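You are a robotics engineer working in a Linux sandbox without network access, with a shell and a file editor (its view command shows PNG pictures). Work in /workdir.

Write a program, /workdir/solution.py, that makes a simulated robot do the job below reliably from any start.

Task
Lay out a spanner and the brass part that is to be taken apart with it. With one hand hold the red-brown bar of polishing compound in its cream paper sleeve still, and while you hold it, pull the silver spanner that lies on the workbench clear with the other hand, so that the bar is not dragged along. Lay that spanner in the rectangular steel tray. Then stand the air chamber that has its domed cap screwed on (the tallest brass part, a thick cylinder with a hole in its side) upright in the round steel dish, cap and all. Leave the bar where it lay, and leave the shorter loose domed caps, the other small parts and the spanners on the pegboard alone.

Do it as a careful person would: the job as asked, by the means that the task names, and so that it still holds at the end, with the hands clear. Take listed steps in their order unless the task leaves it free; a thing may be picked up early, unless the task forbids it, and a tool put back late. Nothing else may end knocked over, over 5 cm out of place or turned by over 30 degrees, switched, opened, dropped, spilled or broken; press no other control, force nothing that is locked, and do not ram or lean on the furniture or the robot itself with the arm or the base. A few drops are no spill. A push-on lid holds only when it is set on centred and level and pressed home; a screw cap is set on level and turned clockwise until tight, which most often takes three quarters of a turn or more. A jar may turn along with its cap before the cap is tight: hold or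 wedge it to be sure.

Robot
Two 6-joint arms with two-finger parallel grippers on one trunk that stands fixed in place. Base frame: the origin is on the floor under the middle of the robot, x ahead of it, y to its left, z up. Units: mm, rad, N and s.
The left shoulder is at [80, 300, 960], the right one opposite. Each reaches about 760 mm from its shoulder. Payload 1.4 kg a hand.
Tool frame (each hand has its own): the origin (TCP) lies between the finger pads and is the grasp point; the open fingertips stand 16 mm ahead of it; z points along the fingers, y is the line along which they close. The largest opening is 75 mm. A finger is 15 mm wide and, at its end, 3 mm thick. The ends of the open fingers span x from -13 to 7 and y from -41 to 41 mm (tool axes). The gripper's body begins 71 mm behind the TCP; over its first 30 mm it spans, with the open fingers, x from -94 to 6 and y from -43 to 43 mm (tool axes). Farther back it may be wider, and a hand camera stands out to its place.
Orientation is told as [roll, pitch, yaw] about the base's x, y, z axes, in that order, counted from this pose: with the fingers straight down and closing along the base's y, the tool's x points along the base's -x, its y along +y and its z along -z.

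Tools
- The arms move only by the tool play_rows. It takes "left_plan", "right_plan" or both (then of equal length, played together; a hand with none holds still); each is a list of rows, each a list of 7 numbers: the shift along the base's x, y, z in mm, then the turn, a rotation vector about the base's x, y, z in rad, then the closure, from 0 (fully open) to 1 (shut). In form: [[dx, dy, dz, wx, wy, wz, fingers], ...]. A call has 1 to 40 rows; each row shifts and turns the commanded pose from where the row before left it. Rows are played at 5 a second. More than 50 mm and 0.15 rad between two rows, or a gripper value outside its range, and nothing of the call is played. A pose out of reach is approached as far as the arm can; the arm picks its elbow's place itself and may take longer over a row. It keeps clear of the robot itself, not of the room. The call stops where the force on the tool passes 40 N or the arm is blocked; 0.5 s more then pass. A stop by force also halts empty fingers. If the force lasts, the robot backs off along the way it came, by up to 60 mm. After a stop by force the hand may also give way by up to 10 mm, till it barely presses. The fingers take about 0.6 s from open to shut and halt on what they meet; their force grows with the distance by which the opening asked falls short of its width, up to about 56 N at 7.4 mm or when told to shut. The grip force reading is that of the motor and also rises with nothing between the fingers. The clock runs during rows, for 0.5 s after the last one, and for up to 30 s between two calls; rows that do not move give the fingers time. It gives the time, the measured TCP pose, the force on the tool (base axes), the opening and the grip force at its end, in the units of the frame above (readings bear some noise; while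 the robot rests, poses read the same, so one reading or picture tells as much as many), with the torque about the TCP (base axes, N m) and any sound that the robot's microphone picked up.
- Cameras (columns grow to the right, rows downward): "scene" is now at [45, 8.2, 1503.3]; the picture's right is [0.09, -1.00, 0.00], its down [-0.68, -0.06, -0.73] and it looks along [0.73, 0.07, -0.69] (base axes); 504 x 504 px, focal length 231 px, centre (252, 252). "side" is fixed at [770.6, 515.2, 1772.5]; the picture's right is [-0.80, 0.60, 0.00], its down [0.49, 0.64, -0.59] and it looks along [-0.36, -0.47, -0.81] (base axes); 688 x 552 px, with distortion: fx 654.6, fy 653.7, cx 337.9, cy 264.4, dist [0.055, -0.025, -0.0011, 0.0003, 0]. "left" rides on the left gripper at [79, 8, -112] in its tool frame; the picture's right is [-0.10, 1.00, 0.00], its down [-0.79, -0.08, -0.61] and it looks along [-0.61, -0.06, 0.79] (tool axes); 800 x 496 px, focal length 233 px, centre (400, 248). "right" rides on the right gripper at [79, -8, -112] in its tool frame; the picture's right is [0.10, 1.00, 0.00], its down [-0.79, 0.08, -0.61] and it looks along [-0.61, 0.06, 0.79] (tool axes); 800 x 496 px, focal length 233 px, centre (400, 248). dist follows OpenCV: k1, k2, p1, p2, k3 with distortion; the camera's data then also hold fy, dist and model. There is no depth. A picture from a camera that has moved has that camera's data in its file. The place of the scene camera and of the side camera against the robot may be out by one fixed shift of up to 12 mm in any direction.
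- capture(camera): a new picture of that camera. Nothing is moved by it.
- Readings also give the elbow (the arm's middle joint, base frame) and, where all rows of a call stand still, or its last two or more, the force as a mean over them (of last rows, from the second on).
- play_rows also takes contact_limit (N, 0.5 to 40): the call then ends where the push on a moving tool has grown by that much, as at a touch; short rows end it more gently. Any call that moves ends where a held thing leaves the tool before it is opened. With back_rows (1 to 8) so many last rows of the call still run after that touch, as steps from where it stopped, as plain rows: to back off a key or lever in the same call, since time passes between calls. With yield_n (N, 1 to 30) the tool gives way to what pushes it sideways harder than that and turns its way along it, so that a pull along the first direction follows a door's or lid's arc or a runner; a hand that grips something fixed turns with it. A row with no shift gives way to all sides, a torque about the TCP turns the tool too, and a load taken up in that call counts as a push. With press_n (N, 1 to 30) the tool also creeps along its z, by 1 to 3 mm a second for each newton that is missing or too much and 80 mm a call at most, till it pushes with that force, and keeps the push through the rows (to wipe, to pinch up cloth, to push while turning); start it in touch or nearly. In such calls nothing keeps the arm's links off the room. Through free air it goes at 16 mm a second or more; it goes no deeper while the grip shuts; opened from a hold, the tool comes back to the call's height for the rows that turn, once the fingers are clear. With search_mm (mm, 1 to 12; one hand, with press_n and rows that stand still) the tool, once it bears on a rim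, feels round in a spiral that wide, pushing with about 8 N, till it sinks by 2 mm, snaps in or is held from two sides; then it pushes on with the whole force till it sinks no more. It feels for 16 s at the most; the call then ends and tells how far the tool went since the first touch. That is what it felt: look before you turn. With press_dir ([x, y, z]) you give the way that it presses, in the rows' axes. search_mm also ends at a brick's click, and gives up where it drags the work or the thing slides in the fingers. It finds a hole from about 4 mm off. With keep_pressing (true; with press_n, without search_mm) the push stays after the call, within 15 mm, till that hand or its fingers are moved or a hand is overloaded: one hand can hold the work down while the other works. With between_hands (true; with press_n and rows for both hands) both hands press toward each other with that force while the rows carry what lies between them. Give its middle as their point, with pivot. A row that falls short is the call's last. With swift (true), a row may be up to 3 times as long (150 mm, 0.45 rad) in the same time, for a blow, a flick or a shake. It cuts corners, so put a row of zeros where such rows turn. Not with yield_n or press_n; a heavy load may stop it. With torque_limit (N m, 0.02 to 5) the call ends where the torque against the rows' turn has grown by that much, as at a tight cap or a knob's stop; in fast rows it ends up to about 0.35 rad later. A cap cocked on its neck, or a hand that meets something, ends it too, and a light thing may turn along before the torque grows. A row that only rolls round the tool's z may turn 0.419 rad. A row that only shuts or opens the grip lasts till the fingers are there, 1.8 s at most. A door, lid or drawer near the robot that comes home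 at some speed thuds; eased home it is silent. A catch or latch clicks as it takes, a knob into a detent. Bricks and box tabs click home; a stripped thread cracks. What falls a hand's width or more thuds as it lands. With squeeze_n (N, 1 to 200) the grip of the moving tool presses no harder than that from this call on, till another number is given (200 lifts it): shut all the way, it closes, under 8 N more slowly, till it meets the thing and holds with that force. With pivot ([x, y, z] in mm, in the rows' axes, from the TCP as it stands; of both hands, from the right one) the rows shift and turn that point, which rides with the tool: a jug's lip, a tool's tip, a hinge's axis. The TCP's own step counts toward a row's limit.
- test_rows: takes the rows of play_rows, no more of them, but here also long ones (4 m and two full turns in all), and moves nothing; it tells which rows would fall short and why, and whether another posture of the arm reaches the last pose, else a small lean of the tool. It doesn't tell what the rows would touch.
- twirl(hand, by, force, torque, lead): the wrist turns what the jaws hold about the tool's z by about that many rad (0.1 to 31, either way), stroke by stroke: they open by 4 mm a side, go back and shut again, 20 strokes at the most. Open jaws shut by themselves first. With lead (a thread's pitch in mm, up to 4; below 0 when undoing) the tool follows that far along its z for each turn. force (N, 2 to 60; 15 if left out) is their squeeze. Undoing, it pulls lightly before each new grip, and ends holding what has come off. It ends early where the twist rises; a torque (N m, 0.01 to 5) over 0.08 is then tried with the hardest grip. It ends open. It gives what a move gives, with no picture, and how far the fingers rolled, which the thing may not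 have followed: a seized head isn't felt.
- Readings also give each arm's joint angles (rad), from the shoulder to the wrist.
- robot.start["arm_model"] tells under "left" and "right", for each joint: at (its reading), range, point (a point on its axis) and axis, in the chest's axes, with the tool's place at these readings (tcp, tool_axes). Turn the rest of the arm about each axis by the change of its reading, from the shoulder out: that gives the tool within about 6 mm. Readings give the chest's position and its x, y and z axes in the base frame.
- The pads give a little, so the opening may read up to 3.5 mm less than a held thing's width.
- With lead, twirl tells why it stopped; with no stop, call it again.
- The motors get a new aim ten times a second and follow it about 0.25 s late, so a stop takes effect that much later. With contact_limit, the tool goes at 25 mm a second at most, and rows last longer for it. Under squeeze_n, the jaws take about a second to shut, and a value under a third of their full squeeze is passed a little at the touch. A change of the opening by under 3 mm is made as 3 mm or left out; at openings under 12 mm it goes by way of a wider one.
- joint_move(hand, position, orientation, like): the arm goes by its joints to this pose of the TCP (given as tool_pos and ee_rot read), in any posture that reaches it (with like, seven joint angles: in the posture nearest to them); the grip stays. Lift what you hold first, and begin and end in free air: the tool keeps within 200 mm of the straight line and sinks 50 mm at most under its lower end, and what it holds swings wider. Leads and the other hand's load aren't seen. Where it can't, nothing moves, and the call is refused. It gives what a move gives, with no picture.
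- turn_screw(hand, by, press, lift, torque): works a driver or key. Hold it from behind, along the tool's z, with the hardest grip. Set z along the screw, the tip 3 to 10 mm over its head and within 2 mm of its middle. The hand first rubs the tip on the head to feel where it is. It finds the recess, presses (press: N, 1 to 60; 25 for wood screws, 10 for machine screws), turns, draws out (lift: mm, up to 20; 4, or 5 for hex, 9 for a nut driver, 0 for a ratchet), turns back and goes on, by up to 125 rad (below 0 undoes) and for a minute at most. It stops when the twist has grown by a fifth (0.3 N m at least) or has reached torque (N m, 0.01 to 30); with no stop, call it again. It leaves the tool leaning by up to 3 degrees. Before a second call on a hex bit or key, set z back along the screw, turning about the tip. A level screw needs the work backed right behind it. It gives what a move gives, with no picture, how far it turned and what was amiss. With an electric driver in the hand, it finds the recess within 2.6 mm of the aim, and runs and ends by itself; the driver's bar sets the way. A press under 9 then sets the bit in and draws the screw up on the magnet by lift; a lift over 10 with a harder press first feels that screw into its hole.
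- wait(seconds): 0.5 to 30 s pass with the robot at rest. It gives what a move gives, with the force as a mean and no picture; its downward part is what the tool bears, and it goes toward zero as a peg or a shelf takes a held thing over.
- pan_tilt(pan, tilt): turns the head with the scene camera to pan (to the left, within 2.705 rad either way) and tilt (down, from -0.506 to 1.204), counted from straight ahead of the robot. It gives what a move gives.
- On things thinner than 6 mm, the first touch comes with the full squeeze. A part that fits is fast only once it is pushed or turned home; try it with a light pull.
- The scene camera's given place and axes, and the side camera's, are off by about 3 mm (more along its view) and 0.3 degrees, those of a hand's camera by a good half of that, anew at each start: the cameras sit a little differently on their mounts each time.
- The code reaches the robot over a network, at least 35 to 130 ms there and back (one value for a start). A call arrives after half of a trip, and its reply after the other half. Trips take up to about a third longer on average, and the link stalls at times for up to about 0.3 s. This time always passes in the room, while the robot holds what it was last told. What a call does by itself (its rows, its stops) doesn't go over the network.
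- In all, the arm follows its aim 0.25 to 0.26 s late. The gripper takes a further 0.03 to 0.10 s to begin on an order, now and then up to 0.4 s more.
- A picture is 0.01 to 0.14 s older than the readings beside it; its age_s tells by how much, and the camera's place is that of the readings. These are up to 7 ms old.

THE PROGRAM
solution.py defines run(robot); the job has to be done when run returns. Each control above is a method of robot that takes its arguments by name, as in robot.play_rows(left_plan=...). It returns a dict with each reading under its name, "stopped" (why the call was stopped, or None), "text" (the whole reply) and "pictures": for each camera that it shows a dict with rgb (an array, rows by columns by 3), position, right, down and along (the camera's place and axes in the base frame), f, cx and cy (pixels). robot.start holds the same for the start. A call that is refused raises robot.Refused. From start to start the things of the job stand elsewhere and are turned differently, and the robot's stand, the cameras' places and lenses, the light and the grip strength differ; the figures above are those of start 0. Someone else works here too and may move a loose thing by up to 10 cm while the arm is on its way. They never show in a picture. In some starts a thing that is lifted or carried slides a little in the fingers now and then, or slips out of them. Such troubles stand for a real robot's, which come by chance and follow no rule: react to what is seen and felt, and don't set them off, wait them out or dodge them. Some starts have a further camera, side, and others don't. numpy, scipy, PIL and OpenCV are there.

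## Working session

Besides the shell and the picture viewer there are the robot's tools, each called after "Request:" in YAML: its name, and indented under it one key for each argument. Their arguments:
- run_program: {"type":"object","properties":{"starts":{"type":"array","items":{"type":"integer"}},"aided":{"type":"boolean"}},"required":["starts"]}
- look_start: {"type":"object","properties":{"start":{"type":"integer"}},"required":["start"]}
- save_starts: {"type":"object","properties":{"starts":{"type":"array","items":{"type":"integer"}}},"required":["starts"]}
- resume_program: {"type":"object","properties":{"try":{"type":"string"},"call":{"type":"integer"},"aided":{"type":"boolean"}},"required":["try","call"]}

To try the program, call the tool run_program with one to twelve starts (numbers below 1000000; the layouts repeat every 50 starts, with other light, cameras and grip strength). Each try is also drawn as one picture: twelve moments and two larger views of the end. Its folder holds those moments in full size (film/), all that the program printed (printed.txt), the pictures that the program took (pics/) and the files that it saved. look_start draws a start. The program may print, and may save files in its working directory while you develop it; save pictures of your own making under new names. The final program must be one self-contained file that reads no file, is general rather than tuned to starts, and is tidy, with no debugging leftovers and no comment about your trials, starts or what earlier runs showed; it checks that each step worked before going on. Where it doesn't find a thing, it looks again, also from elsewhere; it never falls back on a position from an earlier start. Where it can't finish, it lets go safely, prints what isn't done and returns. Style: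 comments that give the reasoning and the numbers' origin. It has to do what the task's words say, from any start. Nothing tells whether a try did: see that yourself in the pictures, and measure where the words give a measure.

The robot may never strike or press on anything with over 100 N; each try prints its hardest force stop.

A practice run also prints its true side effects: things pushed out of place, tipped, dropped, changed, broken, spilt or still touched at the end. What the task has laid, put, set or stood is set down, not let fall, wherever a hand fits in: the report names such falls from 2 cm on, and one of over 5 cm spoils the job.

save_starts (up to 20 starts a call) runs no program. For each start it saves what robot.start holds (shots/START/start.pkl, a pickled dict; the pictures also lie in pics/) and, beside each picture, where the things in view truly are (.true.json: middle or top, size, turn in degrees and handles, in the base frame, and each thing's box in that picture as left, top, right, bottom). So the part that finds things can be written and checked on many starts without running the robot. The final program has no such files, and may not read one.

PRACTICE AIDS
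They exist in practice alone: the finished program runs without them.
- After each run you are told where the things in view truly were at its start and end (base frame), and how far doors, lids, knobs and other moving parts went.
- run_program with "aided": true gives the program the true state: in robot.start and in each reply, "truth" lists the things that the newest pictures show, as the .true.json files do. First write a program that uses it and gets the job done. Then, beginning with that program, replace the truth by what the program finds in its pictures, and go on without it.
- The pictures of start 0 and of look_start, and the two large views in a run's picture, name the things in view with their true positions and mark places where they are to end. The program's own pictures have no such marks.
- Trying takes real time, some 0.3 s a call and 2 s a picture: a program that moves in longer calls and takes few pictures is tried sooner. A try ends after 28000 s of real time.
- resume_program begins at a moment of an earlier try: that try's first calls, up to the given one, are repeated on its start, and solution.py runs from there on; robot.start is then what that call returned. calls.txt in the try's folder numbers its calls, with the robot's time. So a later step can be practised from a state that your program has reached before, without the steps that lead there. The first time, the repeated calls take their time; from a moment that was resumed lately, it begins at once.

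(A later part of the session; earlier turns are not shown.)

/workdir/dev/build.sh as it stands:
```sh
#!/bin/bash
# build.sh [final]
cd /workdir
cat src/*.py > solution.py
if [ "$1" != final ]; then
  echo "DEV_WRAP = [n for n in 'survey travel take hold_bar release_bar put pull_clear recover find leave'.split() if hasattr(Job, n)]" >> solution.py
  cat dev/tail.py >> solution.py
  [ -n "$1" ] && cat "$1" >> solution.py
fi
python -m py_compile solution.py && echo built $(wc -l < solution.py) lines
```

Request:
run_program:
  starts: [38,88,84]

```text
start 38: the program ran to its end; ended at 178 s after 112 calls; force stops 0; side effects: none; picture: runs/035_start38/film.png
truly, at the start (base frame, mm): bar of polishing compound middle [596.0, 63.0, 893.0], turned 25.0 degrees; 13 mm spanner middle [414.0, -35.0, 884.0], turned 41.0 degrees; parts tray top [488.0, -340.0, 884.0], turned 110.0 degrees; air chamber middle [550.0, 190.0, 901.0], turned -90.0 degrees; dish top [541.0, 381.0, 894.0], turned 18.0 degrees; steel parts tray middle [488.0, -340.0, 891.0], turned 110.0 degrees; steel parts dish middle [541.0, 381.0, 901.0], turned 18.0 degrees; domed cap middle [550.0, 190.0, 942.0], turned -90.0 degrees; threaded pipe nipple middle [638.0, 248.0, 886.0], turned -77.0 degrees; threaded pipe nipple middle [643.0, 236.0, 886.0], turned -77.0 degrees; threaded pipe nipple middle [649.0, 224.0, 886.0], turned -77.0 degrees; threaded pipe nipple middle [652.0, 210.0, 886.0], turned -81.0 degrees; threaded pipe nipple middle [653.0, 197.0, 886.0], turned -81.0 degrees; tin of wax middle [630.0, -470.0, 891.0], turned -90.0 degrees; lid of the wax tin middle [630.0, -470.0, 900.0], turned -90.0 degrees; vent button middle [670.0, -335.0, 912.0],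 slid to -0.0 (shut 0.0, open 4.0)
truly, at the end (base frame, mm): bar of polishing compound middle [599.0, 58.0, 893.0], turned 23.0 degrees; 13 mm spanner middle [491.0, -340.0, 888.0], turned -40.0 degrees; parts tray top [491.0, -341.0, 884.0], turned 111.0 degrees; air chamber middle [546.0, 380.0, 915.0], turned 14.0 degrees; dish top [541.0, 381.0, 894.0], turned 19.0 degrees; domed cap middle [546.0, 380.0, 956.0], turned 14.0 degrees; steel parts tray middle [491.0, -341.0, 891.0], turned 111.0 degrees; steel parts dish middle [541.0, 381.0, 901.0], turned 19.0 degrees; clamp ram middle [690.0, -280.0, 1050.0], slid to 0.0 (shut 0.0, open 32.0); clamp lever middle [710.0, -258.0, 1090.0], turned to 0.0 degrees (shut 0.0, open 90.0); hand pump middle [680.0, -380.0, 1003.0], slid to -0.0 (shut 0.0, open 40.0); sealing pad middle [690.0, -280.0, 983.0], slid to -0.0 (shut 0.0, open 13.0); threaded pipe nipple middle [638.0, 248.0, 886.0], turned -77.0 degrees; threaded pipe nipple middle [643.0, 236.0, 886.0], turned -77.0 degrees; vent button middle [670.0, -335.0, 912.0], slid to -0.0 (shut 0.0, open 4.0); threaded pipe nipple middle [649.0, 224.0, 886.0], turned -77.0 degrees
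truly, parts that move: vent button slides from 0 (shut) to 4 (open) mm: -0 at the start, -0 to -0 on the way, -0 at the end; sealing pad slides from 0 (shut) to 13 (open) mm: -0 at the start, -0 to -0 on the way, -0 at the end; hand pump slides from 0 (shut) to 40 (open) mm: -0 at the start, -0 to -0 on the way, -0 at the end; clamp ram slides from 0 (shut) to 32 (open) mm: 0 at the start, 0 to 0 on the way, 0 at the end; clamp lever turns from 0 (shut) to 90 (open) degrees: 0 at the start, 0 to 0 on the way, 0 at the end
Done: the spanner lies in the tray and the chamber stands in the dish.

start 88: the program ran to its end; ended at 463 s after 271 calls; force stops 0; side effects: dish was pushed out of place; picture: runs/035_start88/film.png
truly, at the start (base frame, mm): bar of polishing compound middle [596.0, 63.0, 893.0], turned 25.0 degrees; 13 mm spanner middle [414.0, -35.0, 884.0], turned 41.0 degrees; parts tray top [488.0, -340.0, 884.0], turned 110.0 degrees; air chamber middle [550.0, 190.0, 901.0], turned -90.0 degrees; dish top [541.0, 381.0, 894.0], turned 18.0 degrees; steel parts tray middle [488.0, -340.0, 891.0], turned 110.0 degrees; steel parts dish middle [541.0, 381.0, 901.0], turned 18.0 degrees; domed cap middle [550.0, 190.0, 942.0], turned -90.0 degrees; threaded pipe nipple middle [638.0, 248.0, 886.0], turned -77.0 degrees; threaded pipe nipple middle [643.0, 236.0, 886.0], turned -77.0 degrees; threaded pipe nipple middle [649.0, 224.0, 886.0], turned -77.0 degrees; threaded pipe nipple middle [652.0, 210.0, 886.0], turned -81.0 degrees; threaded pipe nipple middle [653.0, 197.0, 886.0], turned -81.0 degrees; tin of wax middle [630.0, -470.0, 891.0], turned -90.0 degrees; lid of the wax tin middle [630.0, -470.0, 900.0],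 turned -90.0 degrees; vent button middle [670.0, -335.0, 912.0], slid to -0.0 (shut 0.0, open 4.0)
truly, at the end (base frame, mm): bar of polishing compound middle [598.0, 60.0, 893.0], turned 24.0 degrees; 13 mm spanner middle [491.0, -340.0, 888.0], turned -40.0 degrees; parts tray top [490.0, -340.0, 884.0], turned 111.0 degrees; air chamber middle [495.0, 465.0, 915.0], turned -81.0 degrees; dish top [492.0, 463.0, 894.0], turned 11.0 degrees; domed cap middle [495.0, 465.0, 956.0], turned -78.0 degrees; steel parts tray middle [490.0, -340.0, 891.0], turned 111.0 degrees; clamp ram middle [690.0, -280.0, 1050.0], slid to 0.0 (shut 0.0, open 32.0); clamp lever middle [710.0, -258.0, 1090.0], turned to 0.0 degrees (shut 0.0, open 90.0); steel parts dish middle [492.0, 463.0, 901.0], turned 11.0 degrees; hand pump middle [680.0, -380.0, 1003.0], slid to -0.0 (shut 0.0, open 40.0); sealing pad middle [690.0, -280.0, 983.0], slid to -0.0 (shut 0.0, open 13.0); vent button middle [670.0, -335.0, 912.0], slid to -0.0 (shut 0.0, open 4.0); threaded pipe nipple middle [638.0, 248.0, 886.0], turned -77.0 degrees; threaded pipe nipple middle [643.0, 236.0, 886.0], turned -77.0 degrees; threaded pipe nipple middle [649.0, 224.0, 886.0], turned -77.0 degrees
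truly, parts that move: vent button slides from 0 (shut) to 4 (open) mm: -0 at the start, -0 to -0 on the way, -0 at the end; sealing pad slides from 0 (shut) to 13 (open) mm: -0 at the start, -0 to -0 on the way, -0 at the end; hand pump slides from 0 (shut) to 40 (open) mm: -0 at the start, -0 to -0 on the way, -0 at the end; clamp ram slides from 0 (shut) to 32 (open) mm: 0 at the start, 0 to 0 on the way, 0 at the end; clamp lever turns from 0 (shut) to 90 (open) degrees: 0 at the start, 0 to 0 on the way, 0 at the end; cleaner timer turns from 0 (shut) to 270 (open) degrees: 0 at the start, 0 to 0 on the way, 0 at the end
Trying again: the dish has moved.
Trying again: the chamber has not come to rest.
Trying again: the dish has moved.
Trying again: the chamber has not come to rest.
Trying again: the chamber has moved.
Trying again: there is no grip that would bring the chamber to the dish.
Trying again: the chamber has moved.
Trying again: the chamber has moved.
Done: the spanner lies in the tray and the chamber stands in the dish.

start 84: the program ran to its end; ended at 291 s after 152 calls; force stops 0; side effects: none; picture: runs/035_start84/film.png
truly, at the start (base frame, mm): bar of polishing compound middle [608.0, 66.0, 893.0], turned -103.0 degrees; 13 mm spanner middle [476.0, 114.0, 884.0], turned -121.0 degrees; parts tray top [546.0, -253.0, 884.0], turned -150.0 degrees; air chamber middle [600.0, 240.0, 901.0], turned -90.0 degrees; dish top [527.0, 443.0, 894.0], turned 113.0 degrees; steel parts tray middle [546.0, -253.0, 891.0], turned -150.0 degrees; steel parts dish middle [527.0, 443.0, 901.0], turned 113.0 degrees; domed cap middle [600.0, 240.0, 942.0], turned -90.0 degrees; threaded pipe nipple middle [688.0, 298.0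, 886.0], turned -77.0 degrees; threaded pipe nipple middle [693.0, 286.0, 886.0], turned -77.0 degrees; threaded pipe nipple middle [699.0, 274.0, 886.0], turned -77.0 degrees; tin of wax middle [680.0, -420.0, 891.0], turned -90.0 degrees; lid of the wax tin middle [680.0, -420.0, 900.0], turned -90.0 degrees; threaded pipe nipple middle [702.0, 260.0, 886.0], turned -81.0 degrees; threaded pipe nipple middle [703.0, 247.0, 886.0], turned -81.0 degrees; threaded pipe nipple middle [709.0, 235.0, 886.0], turned -79.0 degrees
truly, at the end (base frame, mm): bar of polishing compound middle [611.0, 65.0, 893.0], turned -103.0 degrees; 13 mm spanner middle [551.0, -248.0, 888.0], turned -119.0 degrees; parts tray top [548.0, -251.0, 884.0], turned -150.0 degrees; air chamber middle [525.0, 444.0, 915.0], turned 80.0 degrees; dish top [527.0, 443.0, 894.0], turned 113.0 degrees; domed cap middle [525.0, 444.0, 956.0], turned 80.0 degrees; steel parts tray middle [548.0, -251.0, 891.0], turned -150.0 degrees; steel parts dish middle [527.0, 443.0, 901.0], turned 113.0 degrees; hand pump middle [730.0, -330.0, 1003.0], slid to -0.0 (shut 0.0, open 40.0); clamp ram middle [740.0, -230.0, 1050.0], slid to 0.0 (shut 0.0, open 32.0); sealing pad middle [740.0, -230.0, 983.0], slid to -0.0 (shut 0.0, open 13.0); lid of the wax tin middle [680.0, -420.0, 900.0], turned -90.0 degrees; threaded pipe nipple middle [688.0, 298.0, 886.0], turned -77.0 degrees; clamp lever middle [760.0, -208.0, 1090.0], turned to 0.0 degrees (shut 0.0, open 90.0); threaded pipe nipple middle [693.0, 286.0, 886.0], turned -77.0 degrees; vent button middle [720.0, -285.0, 912.0], slid to -0.0 (shut 0.0, open 4.0)
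truly, parts that move: vent button slides from 0 (shut) to 4 (open) mm: -0 at the start, -0 to -0 on the way, -0 at the end; hand pump slides from 0 (shut) to 40 (open) mm: -0 at the start, -0 to -0 on the way, -0 at the end; sealing pad slides from 0 (shut) to 13 (open) mm: -0 at the start, -0 to -0 on the way, -0 at the end; clamp ram slides from 0 (shut) to 32 (open) mm: 0 at the start, 0 to 0 on the way, 0 at the end; clamp lever turns from 0 (shut) to 90 (open) degrees: 0 at the start, 0 to 0 on the way, 0 at the end
Trying again: the fingers missed the spanner.
Trying again: the chamber has slipped out.
Done: the spanner lies in the tray and the chamber stands in the dish.
```

View /workdir/runs/035_start88/film.png

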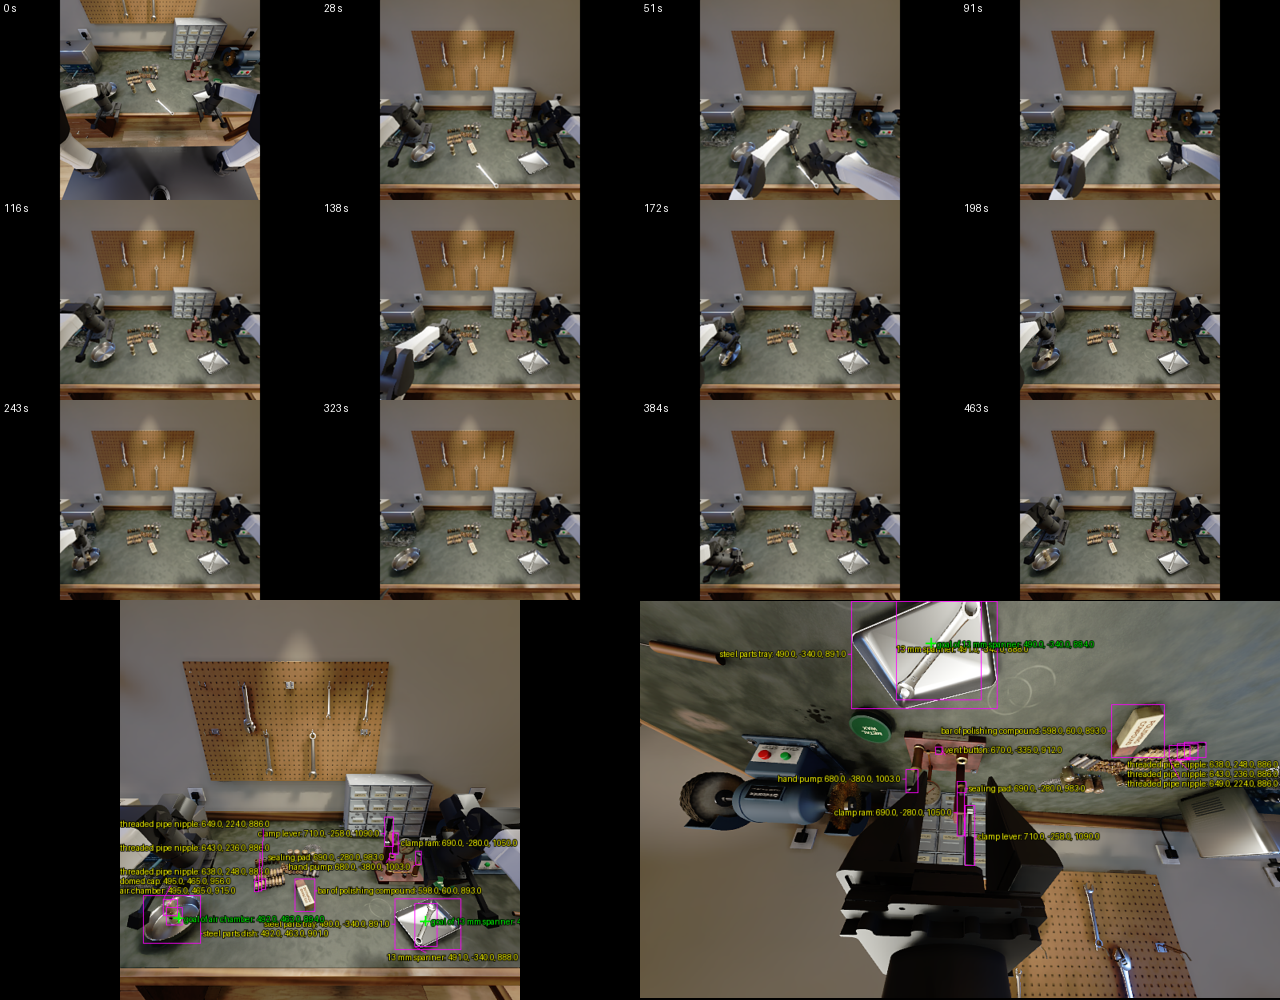

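```bash
cd /workdir; ls runs/035_start88 runs/035_start88/pics | grep -v json | tr '\n' ' '; echo; sed -n 75,175p runs/035_start88/calls.txt | cut -c1-150
```

```text
runs/035_start88: calls.txt film film.png pics printed.txt solution.py  runs/035_start88/pics: 000_left.png 000_right.png 000_scene.png 000_side.png 007_scene.png 011_left.png 012_right.png 016_left.png 021_left.png 033_right.png 037_right.png 054_right.png 057_right.png 062_right.png 070_right.png 077_right.png 085_scene.png 086_left.png 087_right.png 091_left.png 098_left.png 106_left.png 109_left.png 110_scene.png 111_left.png 112_right.png 113_left.png 115_left.png 120_left.png 136_left.png 140_scene.png 141_left.png 142_right.png 143_left.png 146_left.png 147_scene.png 148_left.png 149_right.png 150_left.png 152_left.png 158_left.png 168_left.png 172_scene.png 173_left.png 174_right.png 175_left.png 177_left.png 180_left.png 192_left.png 198_left.png 200_scene.png 201_left.png 202_right.png 203_scene.png 204_left.png 205_right.png 209_left.png 211_scene.png 212_left.png 213_right.png 216_left.png 221_scene.png 222_left.png 223_right.png 227_left.png 233_left.png 242_left.png 244_left.png 251_left.png 260_left.png 265_left.png 270_left.png 276_left.png 288_left.png 290_left.png 295_left.png 303_left.png 307_left.png 
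75 129.5 s play_rows
76 130.9 s play_rows
77 132.3 s play_rows
78 133.3 s play_rows
79 133.4 s capture
80 136.0 s play_rows
81 137.0 s play_rows
82 137.9 s play_rows
83 138.9 s play_rows
84 142.6 s play_rows
85 144.4 s play_rows
86 144.5 s capture
87 149.5 s play_rows
88 149.8 s capture
89 151.7 s capture
90 151.9 s capture
91 152.6 s capture
92 156.0 s capture
93 159.6 s play_rows
94 159.6 s capture
95 162.2 s play_rows
96 163.6 s play_rows
97 165.0 s play_rows
98 165.1 s capture
99 167.7 s play_rows
100 168.7 s play_rows
101 169.7 s play_rows
102 170.7 s play_rows
103 171.7 s play_rows
104 172.7 s play_rows
105 173.6 s play_rows
106 174.6 s play_rows
107 175.6 s play_rows
108 176.6 s play_rows
109 177.6 s play_rows
110 178.6 s play_rows
111 179.6 s play_rows
112 180.6 s play_rows
113 180.7 s capture
114 184.8 s play_rows
115 186.2 s play_rows
116 186.3 s capture
117 186.4 s capture
118 188.6 s capture
119 191.8 s capture
120 196.3 s play_rows
121 196.4 s capture
122 198.0 s capture
123 198.1 s capture
124 199.7 s capture
125 203.1 s capture
126 207.1 s play_rows
127 207.2 s capture
128 209.9 s play_rows
129 210.9 s play_rows
130 212.4 s play_rows
131 213.4 s play_rows
132 213.4 s capture
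133 216.2 s play_rows
134 217.2 s play_rows
135 218.6 s play_rows
136 219.8 s play_rows
137 220.8 s play_rows
138 221.8 s play_rows
139 222.8 s play_rows
140 223.8 s play_rows
141 223.9 s capture
142 226.2 s play_rows
143 227.2 s play_rows
144 228.2 s play_rows
145 228.3 s capture
146 228.5 s capture
147 229.8 s capture
148 233.0 s capture
149 235.9 s play_rows
150 236.0 s capture
151 238.8 s play_rows
152 239.9 s play_rows
153 240.0 s capture
154 242.8 s play_rows
155 243.7 s play_rows
156 245.1 s play_rows
157 246.3 s play_rows
158 247.5 s play_rows
159 248.5 s play_rows
160 249.5 s play_rows
161 250.5 s play_rows
162 251.5 s play_rows
163 252.5 s play_rows
164 252.6 s capture
165 254.6 s play_rows
166 257.8 s play_rows
167 260.1 s play_rows
168 261.5 s play_rows
169 261.6 s capture
170 264.4 s play_rows
171 264.5 s capture
172 264.7 s capture
173 265.2 s capture
174 285.0 s capture
175 285.2 s capture
```

```bash
cd /workdir; cat dev/tail.py; cat dev/lg.sh; cat dev/vs.py; cat dev/mont.py
```

```text
# ======================= dev only =======================
import pickle as _pk, time as _tm, traceback as _tb, sys as _sys
np.set_printoptions(precision=1, suppress=True, linewidth=200)
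_LOG = open('log.txt', 'w', buffering=1); _CALLS = []; _N = [0]; _T0 = _tm.time()
def dbg(*a): _LOG.write(' '.join(map(str, a))+'\n')
_NAMES = {'bar':'bar of polishing compound','spanner':'13 mm spanner','tray':'steel parts tray','dish':'steel parts dish','chamber':'air chamber'}
class _Rec:
    def __init__(s, r): s.r = r; s.start = r.start; s.Refused = r.Refused; _CALLS.append(('start', {}, r.start)); s.truth = {}
    def __getattr__(s, n):
        f = getattr(s.r, n)
        def g(**k):
            r = f(**k); _CALLS.append((n, k, r))
            for t in r.get('truth') or []: s.truth[t['name']] = t
            if n == 'play_rows':
                h = 'left' if 'left_plan' in k else 'right'; rows = np.array(k[h+'_plan'])
                ex = {a: b for a, b in r.items() if 'hand' in a}
                dbg('   #%d %s n%d d%s %s-> %s F%s op%.1f g%.0f %s %s' % (len(_CALLS)-1, h[0], len(rows), rows[:, :3].sum(0), {a: b for a, b in k.items() if 'plan' not in a} or '', np.array(r[h+'_tool_pos']), np.array(r[h+'_force']), r[h+'_opening'], r[h+'_grasp_force'], r['stopped'] or '', ex or ''))
            return r
        return g
def _wrap(cls, name, after=None):
    f = getattr(cls, name)
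    def g(self, *a, **k):
        d = ' '.join(getattr(x, 'hand', None) or (str(place(x)) if isinstance(x, np.ndarray) and x.shape == (4, 4) else str(x)[:20]) for x in a)
        if not after: dbg('%4.0fs' % (_tm.time()-_T0), name, d)
        r = f(self, *a, **k)
        if after: after(self, a, r)
        return r
    setattr(cls, name, g)
_VIEWS = []; _M = [0]
def _true(name):
    t = _JOB[0].truth.get(_NAMES.get(name))
    return 'true %s y%.0f t%.0f' % (np.array(t['centre']), t['yaw'], t['tilt']) if t else ''
def _show(name, T):
    a = T[:3, 0] if SHAPES[name].period else T[:3, 2]
    return '%s %s y%.0f t%.0f' % (name, place(T), np.degrees(np.arctan2(a[1], a[0])), np.degrees(np.arccos(np.clip(T[2, 2], -1, 1))))
def _after_reg(b, a, r): _M[0] = r[1]
_wrap(BenchMap, 'register', _after_reg)
def _after_view(job, a, v):
    arm = a[0]; v.n = len(_CALLS)-1; v.held = (arm.load, arm.tcp @ arm.seat) if arm.load else None; v.tcp = arm.tcp; _VIEWS.append(v); v.found = []
    while len(_VIEWS) > 2: _draw(_VIEWS.pop(0))
    s = ''
    if arm.load:
        d = step_to(arm.first_seat, arm.seat)
        s = ' load %s sc %.2f slip %s %.0f %s' % (_show(*v.held), _SS[0], d[:3], np.degrees(d[4]), _true(arm.load))
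    dbg('  view #%d %s m%.2f %s %s' % (v.n, arm.hand[0], _M[0], arm.shift, np.degrees(arm.spin)) + s)
_wrap(Job, 'hand_view', _after_view)
_SS = [0]; _ms = Job.measure_seat
def _ms2(job, arm, view):
    _ms(job, arm, view); _SS[0] = likeness(SHAPES[arm.load], [view], (arm.tcp @ arm.seat)[None], .3)[0]
Job.measure_seat = _ms2
_look = Job.look
def _look2(job, arm, name):
    try: _look(job, arm, name)
    finally:
        v = _VIEWS[-1]; T = job.things[name]; v.found.append((SHAPES[name], T)); S = shape_at(name, T)
        dbg('  look %s edge %.2f col %.2f free %.2f' % (_show(name, T), likeness(S, [v], T[None], .25)[0], colour_fit(S, [v], T[None])[0], sample(v.free, v.project(apply(T, S.points))).mean()), _true(name))
Job.look = _look2
_spot = Job.spot
def _spot2(job, name, views):
    old = job.things.get(name); _spot(job, name, views); r = job.things.get(name) is not old
    if name in job.things:
        S = shape_at(name, job.things[name])
        T = job.things[name]; e = likeness(S, views, T[None], .25)[0]
        dbg('  %s %s edge %.2f score %.2f' % ('found' if r else 'MISSING', _show(name, T), e, e*colour_fit(S, views, T[None])[0]), _true(name))
        for v in views:
            if hasattr(v, 'found') and r: v.found.append((S, T))
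    else: dbg('  MISSING', name)
    return r
Job.spot = _spot2
_wrap(Arm, 'descend', lambda j, a, r: dbg('  descended to %+.1f (until %d), off line %.1f' % (r, a[2], apart(j.tcp, moved(a[0], r*a[1]))[0])))
_take = Job.take
def _take2(job, arm, name, i):
    G = GRIPS[name].poses[i]; e = Rotation.from_matrix(axes(G)@DOWN).as_euler('ZXY', degrees=True)
    dbg('  grip u%.0f z%.0f yaw%.0f tilt%.0f pitch%.0f' % ((G@[-3, 0, 12, 1])[0], G[2, 3], e[0], e[1], -e[2]))
    _take(job, arm, name, i); dbg('  gripped %.1f' % arm.opening)
Job.take = _take2
_rake = Job.rake
def _rake2(job, arm, i):
    G = GRIPS['rake'].poses[i]; e = Rotation.from_matrix(axes(G)@DOWN).as_euler('ZXY', degrees=True); arm.target = 'spanner'
    dbg('  grip RAKE %s u%.0f v%.0f yaw%.0f tilt%.0f pitch%.0f' % (arm.hand, G[0, 3], G[1, 3], e[0], e[1], -e[2]))
    _rake(job, arm, i); dbg('  predicted', _show('spanner', job.things['spanner']))
Job.rake = _rake2
for _n in DEV_WRAP: _wrap(Job, _n)
_GAP = {}; _J = [None, None]; _init = Job.__init__
def _init2(job, robot): _init(job, robot); _J[0] = job
Job.__init__ = _init2
_take3 = Job.take
def _take4(job, arm, name, i): arm.target = name; _take3(job, arm, name, i)
Job.take = _take4
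def _after_play(arm, a, r):
    job = _J[0]; S = arm.spheres(arm.joints(arm.tcp), arm.opening)
    g = {n: gap_to_points(S, cKDTree(job.room.solid(n))) for n in job.things if n != getattr(arm, 'target', None)}
    g['clutter'] = gap_to_points(S, job.room.clutter) + 8; g['arm'] = job.room.gap_to_arm(S, job.room.other(arm)) + job.room.berth - 25
    for k, x in g.items():
        if x < _GAP.get(k, (99,))[0]: _GAP[k] = (float(x), len(_CALLS)-1)
_wrap(Arm, 'play', _after_play)
import builtins as _bi
_print = _bi.print
def print(*a): _print(*a); dbg('!!', *a)
_JOB = [None]; _run = run
def _draw(v):
    im = np.clip(np.exp(v.log)-8, 0, 255).astype(np.uint8)
    im[cv2.morphologyEx(np.uint8(v.free), cv2.MORPH_GRADIENT, disc(1)) > 0] = (0, 0, 255)
    for shape, T in v.found + ([(SHAPES[v.held[0]], v.held[1])] if v.held else []):
        P, _, f = shape.contour(T[None], place(v.camera), 1)
        for u in v.project(P[0][f[0]])+.5:
            if 0 <= u[0] < im.shape[1] and 0 <= u[1] < im.shape[0]: im[int(u[1]), int(u[0])] = (255, 0, 255)
    cv2.putText(im, '#%d' % v.n, (5, 25), 0, .8, (255, 255, 0), 2)
    cv2.imwrite('v%03d.png' % v.n, np.ascontiguousarray(im[..., ::-1]))
    _DONE.append(dict(n=v.n, camera=v.camera, free=np.uint8(v.free), tcp=v.tcp, held=v.held, found=[T for _, T in v.found]))
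_DONE = []
def run(robot):
    _JOB[0] = _Rec(robot)
    try: _run(_JOB[0])
    except Exception:
        dbg(_tb.format_exc()[-700:]); _print(_tb.format_exc()[-200:])
    for v in _VIEWS: _draw(v)
    _pk.dump(_CALLS, open('calls.pkl', 'wb'))
    _pk.dump(_DONE, open('views.pkl', 'wb'))
    import resource
    dbg('done %.0fs %dMB' % (_tm.time()-_T0, resource.getrusage(0).ru_maxrss/1000), 'gaps', {k: (round(g), n) for k, (g, n) in _GAP.items() if g < 10})
#!/bin/bash
# lg.sh RUNDIR : condensed log
grep -v '^   #' /workdir/runs/$1*/log.txt | cut -c1-${2:-190}
# vs.py run [numbers...] : tile views
import sys,glob,cv2,numpy as np
d=glob.glob('/workdir/runs/'+sys.argv[1]+'*')[0]
fs=[d+'/v%03d.png'%int(n) for n in sys.argv[2:]] or sorted(glob.glob(d+'/v*.png'))
ims=[cv2.imread(f) for f in fs]; n=2 if len(ims)<=6 else 3
if n==3: ims=[cv2.resize(i,None,fx=.66,fy=.66,interpolation=cv2.INTER_AREA) for i in ims]
n=min(n,len(ims))
while len(ims)%n: ims.append(ims[0]*0)
cv2.imwrite('/tmp/o.png',np.vstack([np.hstack(ims[i:i+n]) for i in range(0,len(ims),n)]))
import pickle, sys, numpy as np, cv2
cam=sys.argv[1]; out=sys.argv[2]; ss=[int(x) for x in sys.argv[3:]]
ims=[]
for s in ss:
    st=pickle.load(open(f'shots/{s}/start.pkl','rb'))
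    im=st['pictures'][cam]['rgb'][...,::-1].copy()
    cv2.putText(im,str(s),(5,25),0,0.9,(0,255,255),2)
    ims.append(im)
n=3
rows=[np.hstack(ims[i:i+n]) for i in range(0,len(ims),n)]
cv2.imwrite(out,np.vstack(rows))
```

```bash
cd /workdir/runs/035_start88/pics; python - <<'E'
import cv2,numpy as np
def tile(fs,n,out,fx=1,crop=None):
    ims=[]
    for f in fs:
        i=cv2.imread(f+'.png')
        if crop: i=i[crop]
        i=cv2.resize(i,None,fx=fx,fy=fx,interpolation=cv2.INTER_AREA if fx<1 else cv2.INTER_CUBIC)
        cv2.putText(i,f,(5,20),0,.6,(0,255,255),2); ims.append(i)
    while len(ims)%n: ims.append(ims[0]*0)
    cv2.imwrite(out,np.vstack([np.hstack(ims[i:i+n]) for i in range(0,len(ims),n)]))
tile(['%03d_left'%n for n in (98,106,109,111,113,115,120,136,141,143,146,148,152,158,168)],3,'/tmp/o.png',.62)
tile(['%03d_scene'%n for n in (85,110,140,147,172,200,203,211,221)],3,'/tmp/o2.png',2,np.s_[290:480,0:220])
E
```

```text
(no output)
```

View /tmp/o.png

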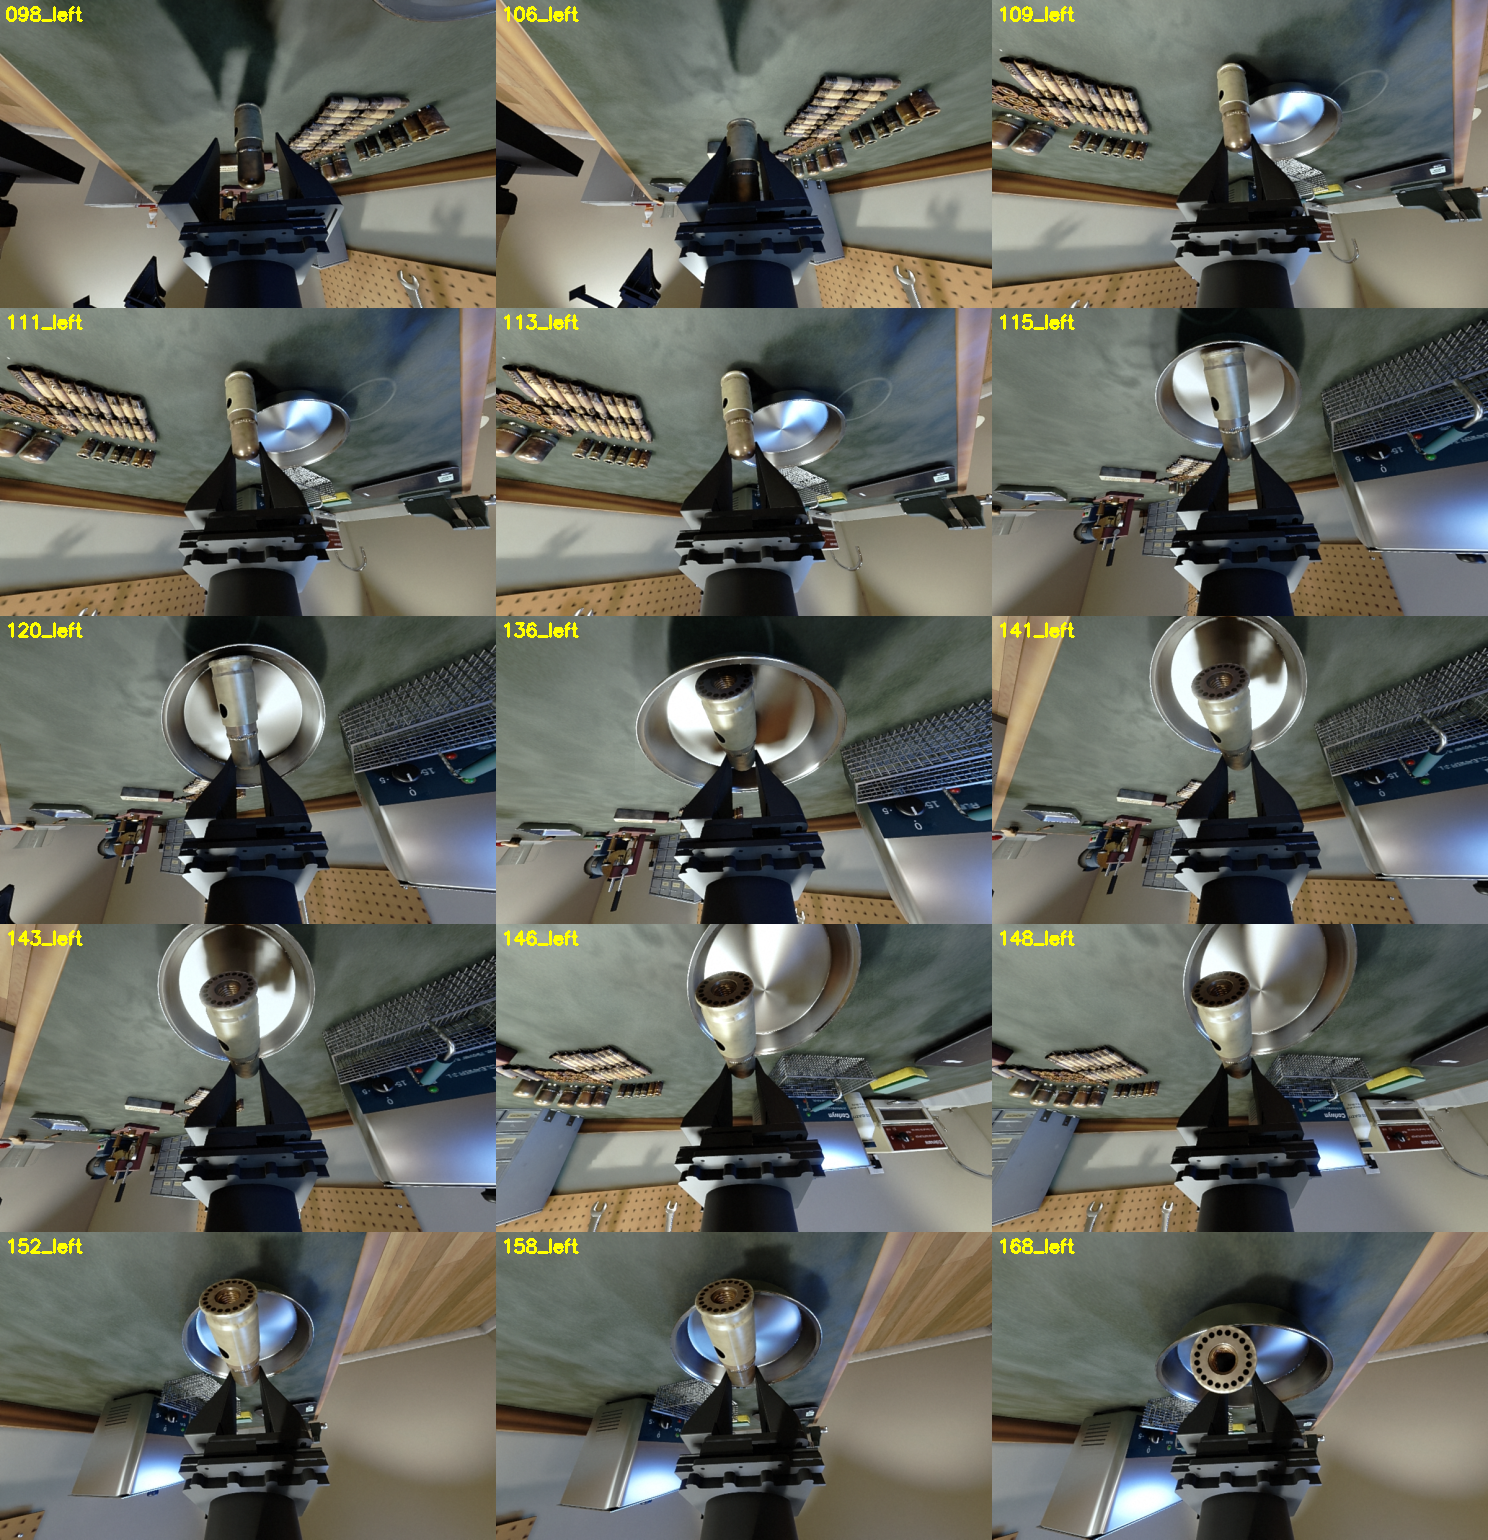

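View /tmp/o2.png

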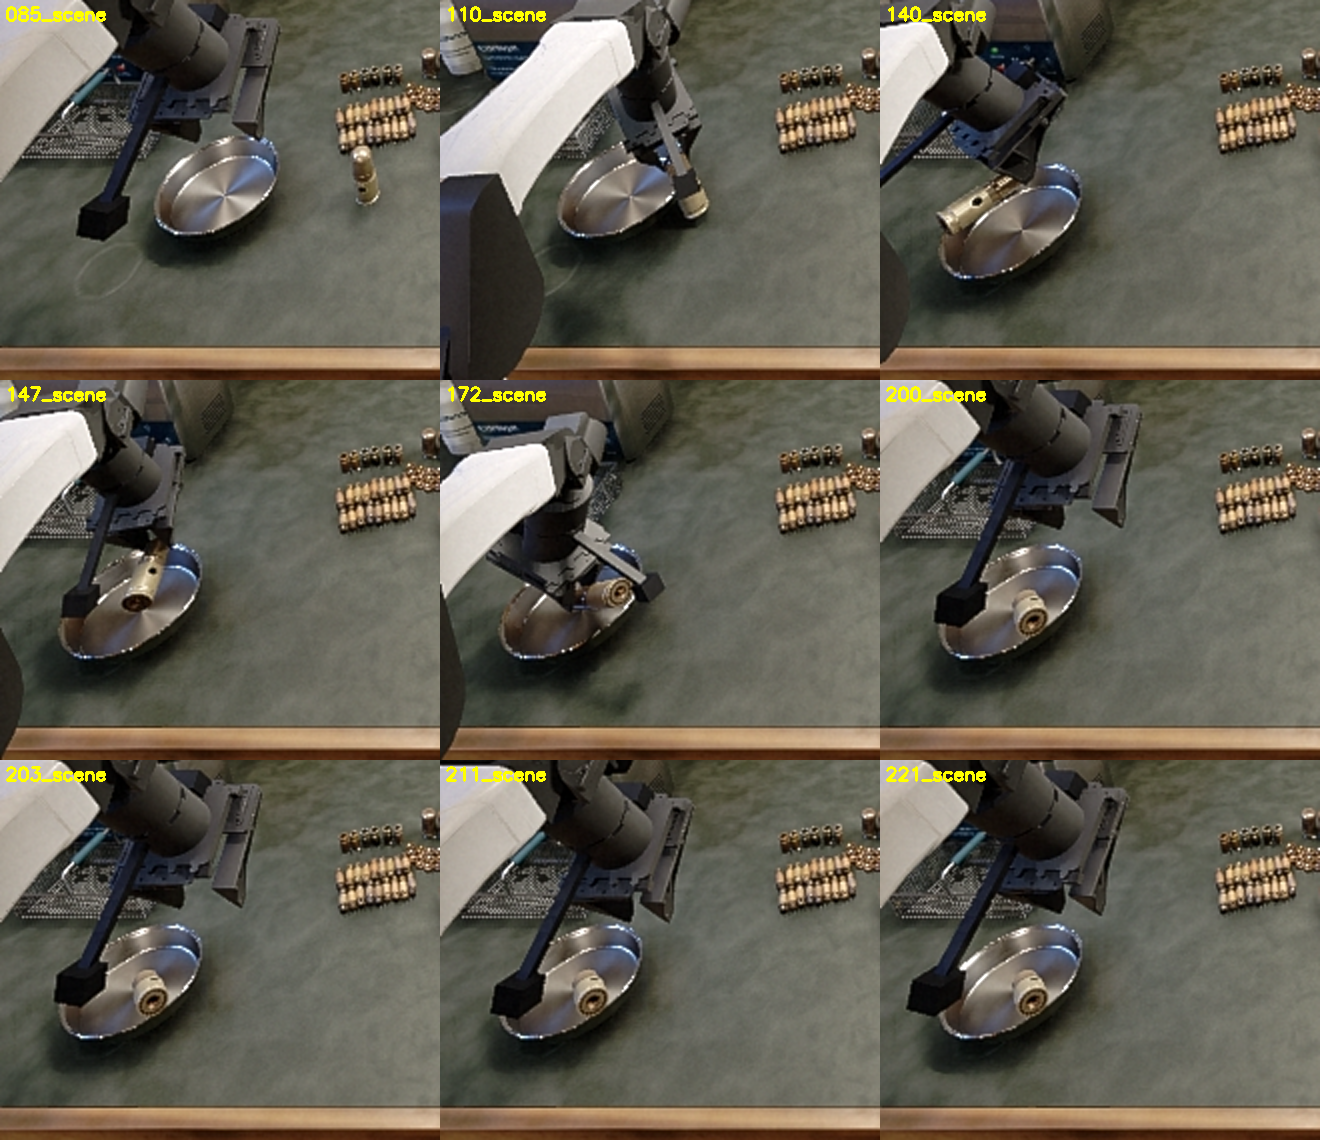

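```bash
cd /workdir; dev/build.sh
```

```text
built 1917 lines
```

Request:
run_program:
  starts: [88]
  aided: true

```text
start 88: the program ran to its end; ended at 178 s after 107 calls; force stops 0; side effects: none; picture: runs/036_start88/film.png
truly, at the start (base frame, mm): bar of polishing compound middle [596.0, 63.0, 893.0], turned 25.0 degrees; 13 mm spanner middle [414.0, -35.0, 884.0], turned 41.0 degrees; parts tray top [488.0, -340.0, 884.0], turned 110.0 degrees; air chamber middle [550.0, 190.0, 901.0], turned -90.0 degrees; dish top [541.0, 381.0, 894.0], turned 18.0 degrees; steel parts tray middle [488.0, -340.0, 891.0], turned 110.0 degrees; steel parts dish middle [541.0, 381.0, 901.0], turned 18.0 degrees; domed cap middle [550.0, 190.0, 942.0], turned -90.0 degrees; threaded pipe nipple middle [638.0, 248.0, 886.0], turned -77.0 degrees; threaded pipe nipple middle [643.0, 236.0, 886.0], turned -77.0 degrees; threaded pipe nipple middle [649.0, 224.0, 886.0], turned -77.0 degrees; threaded pipe nipple middle [652.0, 210.0, 886.0], turned -81.0 degrees; threaded pipe nipple middle [653.0, 197.0, 886.0], turned -81.0 degrees; tin of wax middle [630.0, -470.0, 891.0], turned -90.0 degrees; lid of the wax tin middle [630.0, -470.0, 900.0], turned -90.0 degrees; vent button middle [670.0, -335.0, 912.0], slid to -0.0 (shut 0.0, open 4.0)
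truly, at the end (base frame, mm): bar of polishing compound middle [600.0, 59.0, 893.0], turned 25.0 degrees; 13 mm spanner middle [490.0, -338.0, 888.0], turned -39.0 degrees; parts tray top [491.0, -341.0, 884.0], turned 111.0 degrees; air chamber middle [547.0, 383.0, 915.0], turned 11.0 degrees; dish top [541.0, 381.0, 894.0], turned 18.0 degrees; domed cap middle [547.0, 383.0, 956.0], turned 11.0 degrees; steel parts tray middle [491.0, -341.0, 891.0], turned 111.0 degrees; steel parts dish middle [541.0, 381.0, 901.0], turned 18.0 degrees; clamp ram middle [690.0, -280.0, 1050.0], slid to 0.0 (shut 0.0, open 32.0); clamp lever middle [710.0, -258.0, 1090.0], turned to 0.0 degrees (shut 0.0, open 90.0); hand pump middle [680.0, -380.0, 1003.0], slid to -0.0 (shut 0.0, open 40.0); sealing pad middle [690.0, -280.0, 983.0], slid to -0.0 (shut 0.0, open 13.0); threaded pipe nipple middle [638.0, 248.0, 886.0], turned -77.0 degrees; threaded pipe nipple middle [643.0, 236.0, 886.0], turned -77.0 degrees; threaded pipe nipple middle [649.0, 224.0, 886.0], turned -77.0 degrees; vent button middle [670.0, -335.0, 912.0], slid to -0.0 (shut 0.0, open 4.0)
truly, parts that move: vent button slides from 0 (shut) to 4 (open) mm: -0 at the start, -0 to -0 on the way, -0 at the end; sealing pad slides from 0 (shut) to 13 (open) mm: -0 at the start, -0 to -0 on the way, -0 at the end; hand pump slides from 0 (shut) to 40 (open) mm: -0 at the start, -0 to -0 on the way, -0 at the end; clamp ram slides from 0 (shut) to 32 (open) mm: 0 at the start, 0 to 0 on the way, 0 at the end; clamp lever turns from 0 (shut) to 90 (open) degrees: 0 at the start, 0 to 0 on the way, 0 at the end
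Done: the spanner lies in the tray and the chamber stands in the dish.
```

```bash
cd /workdir/dev; cat replay.py; echo ------; cat states.py; echo -----; cat x_chamber.py; echo -----; cat x_drop_common.py; echo ----; cat data.py; echo; cat ed.py
```

```text
# replay.py RUN... : re-run each run's own solution against its recorded replies; dump the state before each hand view
import sys,os,glob,pickle,copy,types,io,contextlib,numpy as np
def replay(d):
    full=open(d+'/solution.py').read(); src=full.split('DEV_WRAP =')[0]+'\ndbg=print\n'+('#'+full.split('# experiment',1)[1] if '# experiment' in full else '')
    m=types.ModuleType('m'); exec(src,m.__dict__)
    C=pickle.load(open(d+'/calls.pkl','rb')); st=dict(i=0); out=[]
    class R:
        start=C[0][2]
        class Refused(Exception): pass
        def __getattr__(s,n):
            def g(**k):
                st['i']+=1
                if st['i']>int(os.environ.get('UPTO',999)): raise KeyboardInterrupt
                c=C[st['i']]; assert c[0]==n,(st['i'],c[0],n); return c[2]
            return g
    hv=m.Job.hand_view; lk=m.Job.look
    def snap(job): return dict(things=copy.deepcopy(job.things),arms={a.hand:{k:copy.deepcopy(getattr(a,k)) for k in 'shift spin read opening load seat first_seat'.split()} for a in job.arms})
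    def hv2(job,arm):
        s=dict(n=st['i']+1,hand=arm.hand,before=snap(job),name=st.pop('name',None)); v=hv(job,arm); s['after']=snap(job); out.append(s); st['job']=job; return v
    def lk2(job,arm,name): st['name']=name; return lk(job,arm,name)
    m.Job.hand_view=hv2; m.Job.look=lk2
    with contextlib.redirect_stdout(io.StringIO()), contextlib.suppress(KeyboardInterrupt): m.run(R())
    pickle.dump(out,open(d+'/states.pkl','wb')); print(d,len(out),st['i'],len(C))
for a in sys.argv[1:]:
    for d in sorted(glob.glob('/workdir/runs/'+a+'*')):
        if not os.path.exists(d+'/states.pkl'): replay(d)
------
from data import *
import sol,copy
def runs(*pats):
    for p in pats:
        for d in sorted(glob.glob('/workdir/runs/'+p+'*')):
            if glob.glob(d+"/states.pkl") and glob.glob(d+"/calls.pkl"): yield Run(d)
class Run:
    def __init__(s,d):
        s.d=d; s.tag=d.split('/')[-1]; s.C=pickle.load(open(d+'/calls.pkl','rb')); s.S=pickle.load(open(d+'/states.pkl','rb'))
        class R:
            start=s.C[0][2]
            def capture(_,camera): return s.C[s.n][2]
        s.job=Job(R()); s.n=next(i for i,c in enumerate(s.C) if c[0]=='capture'); s.scene=s.job.capture('scene'); s.job.bench=BenchMap(s.scene)
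        T0={}
        for c in s.C[:s.S[2]['n']]:
            for t in c[2].get('truth') or []: T0.setdefault(t['name'],t)
        th=s.S[2]["before"]["things"]; s.job.first_view=s.scene; s.marks=[(np.array(T0[N[n]]['centre'][:2]),place(th[n])[:2]-T0[N[n]]['centre'][:2]) for n in th if N[n] in T0]
    def offset(s,p):
        w=np.array([1/(np.linalg.norm(a-p[:2])**2+60**2) for a,_ in s.marks]); return np.r_[w@np.array([b for _,b in s.marks])/w.sum(),0]
    def set(s,st,when='before'):
        s.n=st['n']; s.job.things.clear(); s.job.things.update(copy.deepcopy(st[when]['things']))
        for a in s.job.arms: a.__dict__.update(copy.deepcopy(st[when]['arms'][a.hand]))
        return next(a for a in s.job.arms if a.hand==st['hand'])
    def true(s,name):
        for i in range(s.n,-1,-1):
            for t in s.C[i][2].get('truth') or []:
                if t['name']==N[name]: return t
    def err(s,name,T):
        t=s.true(name); c=np.array(t['centre']); loc={'chamber':21,'spanner':4,'bar':13,'tray':11,'dish':21}[name]
        e=(T@[0,0,loc,1])[:3]-c-s.offset(c)
        per=np.degrees(SHAPES[name].period); dy=(np.degrees(np.arctan2(T[1,0],T[0,0]))-t['yaw']+per/2)%per-per/2 if per else 0
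        return np.r_[e,dy,np.degrees(np.arccos(min(1,T[2,2])))-t['tilt']]
-----

# experiment: chamber step only
_bh = Job.bring_home
def _bh2(job, name):
    if name == 'spanner': job.pulled = True; return
    _bh(job, name)
Job.bring_home = _bh2
-----
_RNG = np.random.default_rng(); _DROPS = [0]; _ARMED = [False]
_play0 = Arm.play
def _play1(arm, steps, closures=None, **o):
    if _ARMED[0] and arm.load == DROP_WHAT and closures is None and len(steps) >= 3:
        _ARMED[0] = False; _DROPS[0] += 1
        k = max(int(_RNG.uniform(*DROP_SHARE)*len(steps)), 1); steps = np.pad(steps, ((0, 3), (0, 0)))[:k+2]
        dbg('  DROP at row', k); load, arm.load = arm.load, None
        _play0(arm, steps, [1]*k+[1-(arm.opening+14)/75]*2); arm.load = load
        return _play0(arm, np.zeros((5, 6)), [1]*5)
    _play0(arm, steps, closures, **o)
Arm.play = _play1
_put0 = Job.put
def _put1(job, arm):
    _ARMED[0] = arm.load == DROP_WHAT and _DROPS[0] < DROP_COUNT; _put0(job, arm)
Job.put = _put1
----
import sys,time,pickle,json; sys.path.insert(0,'/workdir/dev')
from load import load; load()
from sol import *
np.set_printoptions(precision=2,suppress=True,linewidth=190)
N={'bar':'bar of polishing compound','spanner':'13 mm spanner','tray':'steel parts tray','dish':'steel parts dish','chamber':'air chamber'}
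def truth(s):
    T={}
    for c in ('scene','left','right','side'):
        try:
            for t in json.load(open(f'/workdir/shots/{s%50}/pics/000_{c}.true.json'))['things']: T.setdefault(t['name'],t)
        except FileNotFoundError: pass
    out={}
    for n,k in N.items():
        t=T.get(k) or T.get({'tray':'parts tray','dish':'dish'}.get(n)); c=t.get('centre') or t['top']
        out[n]=pose((c[0],c[1],BENCH),about(UP,np.radians(t['yaw'])))
    return out
def save(f,im): cv2.imwrite(f,np.ascontiguousarray(im[...,::-1]))
def tile(ims,n):
    h=max(i.shape[0] for i in ims); w=max(i.shape[1] for i in ims)
    ims=[cv2.copyMakeBorder(i,0,h-i.shape[0],0,w-i.shape[1],0) for i in ims]
    while len(ims)%n: ims.append(np.zeros_like(ims[0]))
    return np.vstack([np.hstack(ims[i:i+n]) for i in range(0,len(ims),n)])
def rgb(v): return np.clip(np.exp(v.log)-8,0,255).astype(np.uint8)
def draw(im,v,shape,T,col=(255,0,255),k=1):
    P,_,f=shape.contour(T[None],place(v.camera),1)
    for u in (v.project(P[0][f[0]])+.5)*k:
        if 0<=u[0]<im.shape[1] and 0<=u[1]<im.shape[0]: im[int(u[1]),int(u[0])]=col
def views(s):
    L=pickle.load(open(f'/workdir/runs/005_start{s}/log.pkl','rb'))
    v0=View(L[0]); v0.tag='scene'; M=BenchMap(v0); out=[v0]
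    for c in L[2:]:
        v=View(c); v.tag=c['tag']; v.cam=c['cam']; m=np.ones(v.free.shape,np.uint8)
        cv2.fillPoly(m,[np.array([[335,200],[350,200],[350,330],[455,330],[455,200],[475,200],[600,320],[530,496],[280,496],[200,330]])],0); v.free*=m
        v.fix,v.match=M.register(v,np.array(c['read'][c['cam']+'_tool_pos'])); out.append(v)
    return M,out
import glob,os
def runviews(run):
    d=glob.glob('/workdir/runs/'+run+'*')[0]; C=pickle.load(open(d+'/calls.pkl','rb')); out={}
    for r in pickle.load(open(d+'/views.pkl','rb')):
        rep=C[r['n']][2]; cam=C[r['n']][1]['camera']; v=View(rep['pictures'][cam]); v.as_read=v.camera; v.camera=r['camera']; v.free=np.float32(r['free']); v.tcp=r['tcp']; v.held=r['held']; v.found=r['found']; v.truth={t['name']:t for t in rep.get('truth') or []}; v.cam=cam; v.n=r['n']; out[r['n']]=v
    return C,out
def crop(v,shape,Ts,k=3,pad=25,cols=((255,0,255),(0,255,0),(0,255,255))):
    im=cv2.resize((255*(rgb(v)/255.)**.7).astype(np.uint8),None,fx=k,fy=k,interpolation=cv2.INTER_CUBIC)
    for T,c in zip(Ts,cols):
        P,_,f=shape.contour(T[None],place(v.camera),1)
        for u in (v.project(P[0][f[0]])+.5)*k: cv2.circle(im,(int(u[0]),int(u[1])),1,c,-1)
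    uv=v.project(apply(Ts[0],shape.solid)); a=np.maximum(uv.min(0)-pad,0).astype(int)*k; b=(uv.max(0)+pad).astype(int)*k
    return im[a[1]:b[1],a[0]:b[0]]

def sub(p,a,b):
    p={'a':'src/a_head.py','b':'src/b_view.py','c':'src/c_shapes.py','d':'src/d_arm.py','e':'src/e_plan.py','f':'src/f_job.py','t':'dev/tail.py'}[p]
    p='/workdir/'+p; s=open(p).read(); assert s.count(a)==1,(p,a,s.count(a)); open(p,'w').write(s.replace(a,b))
```

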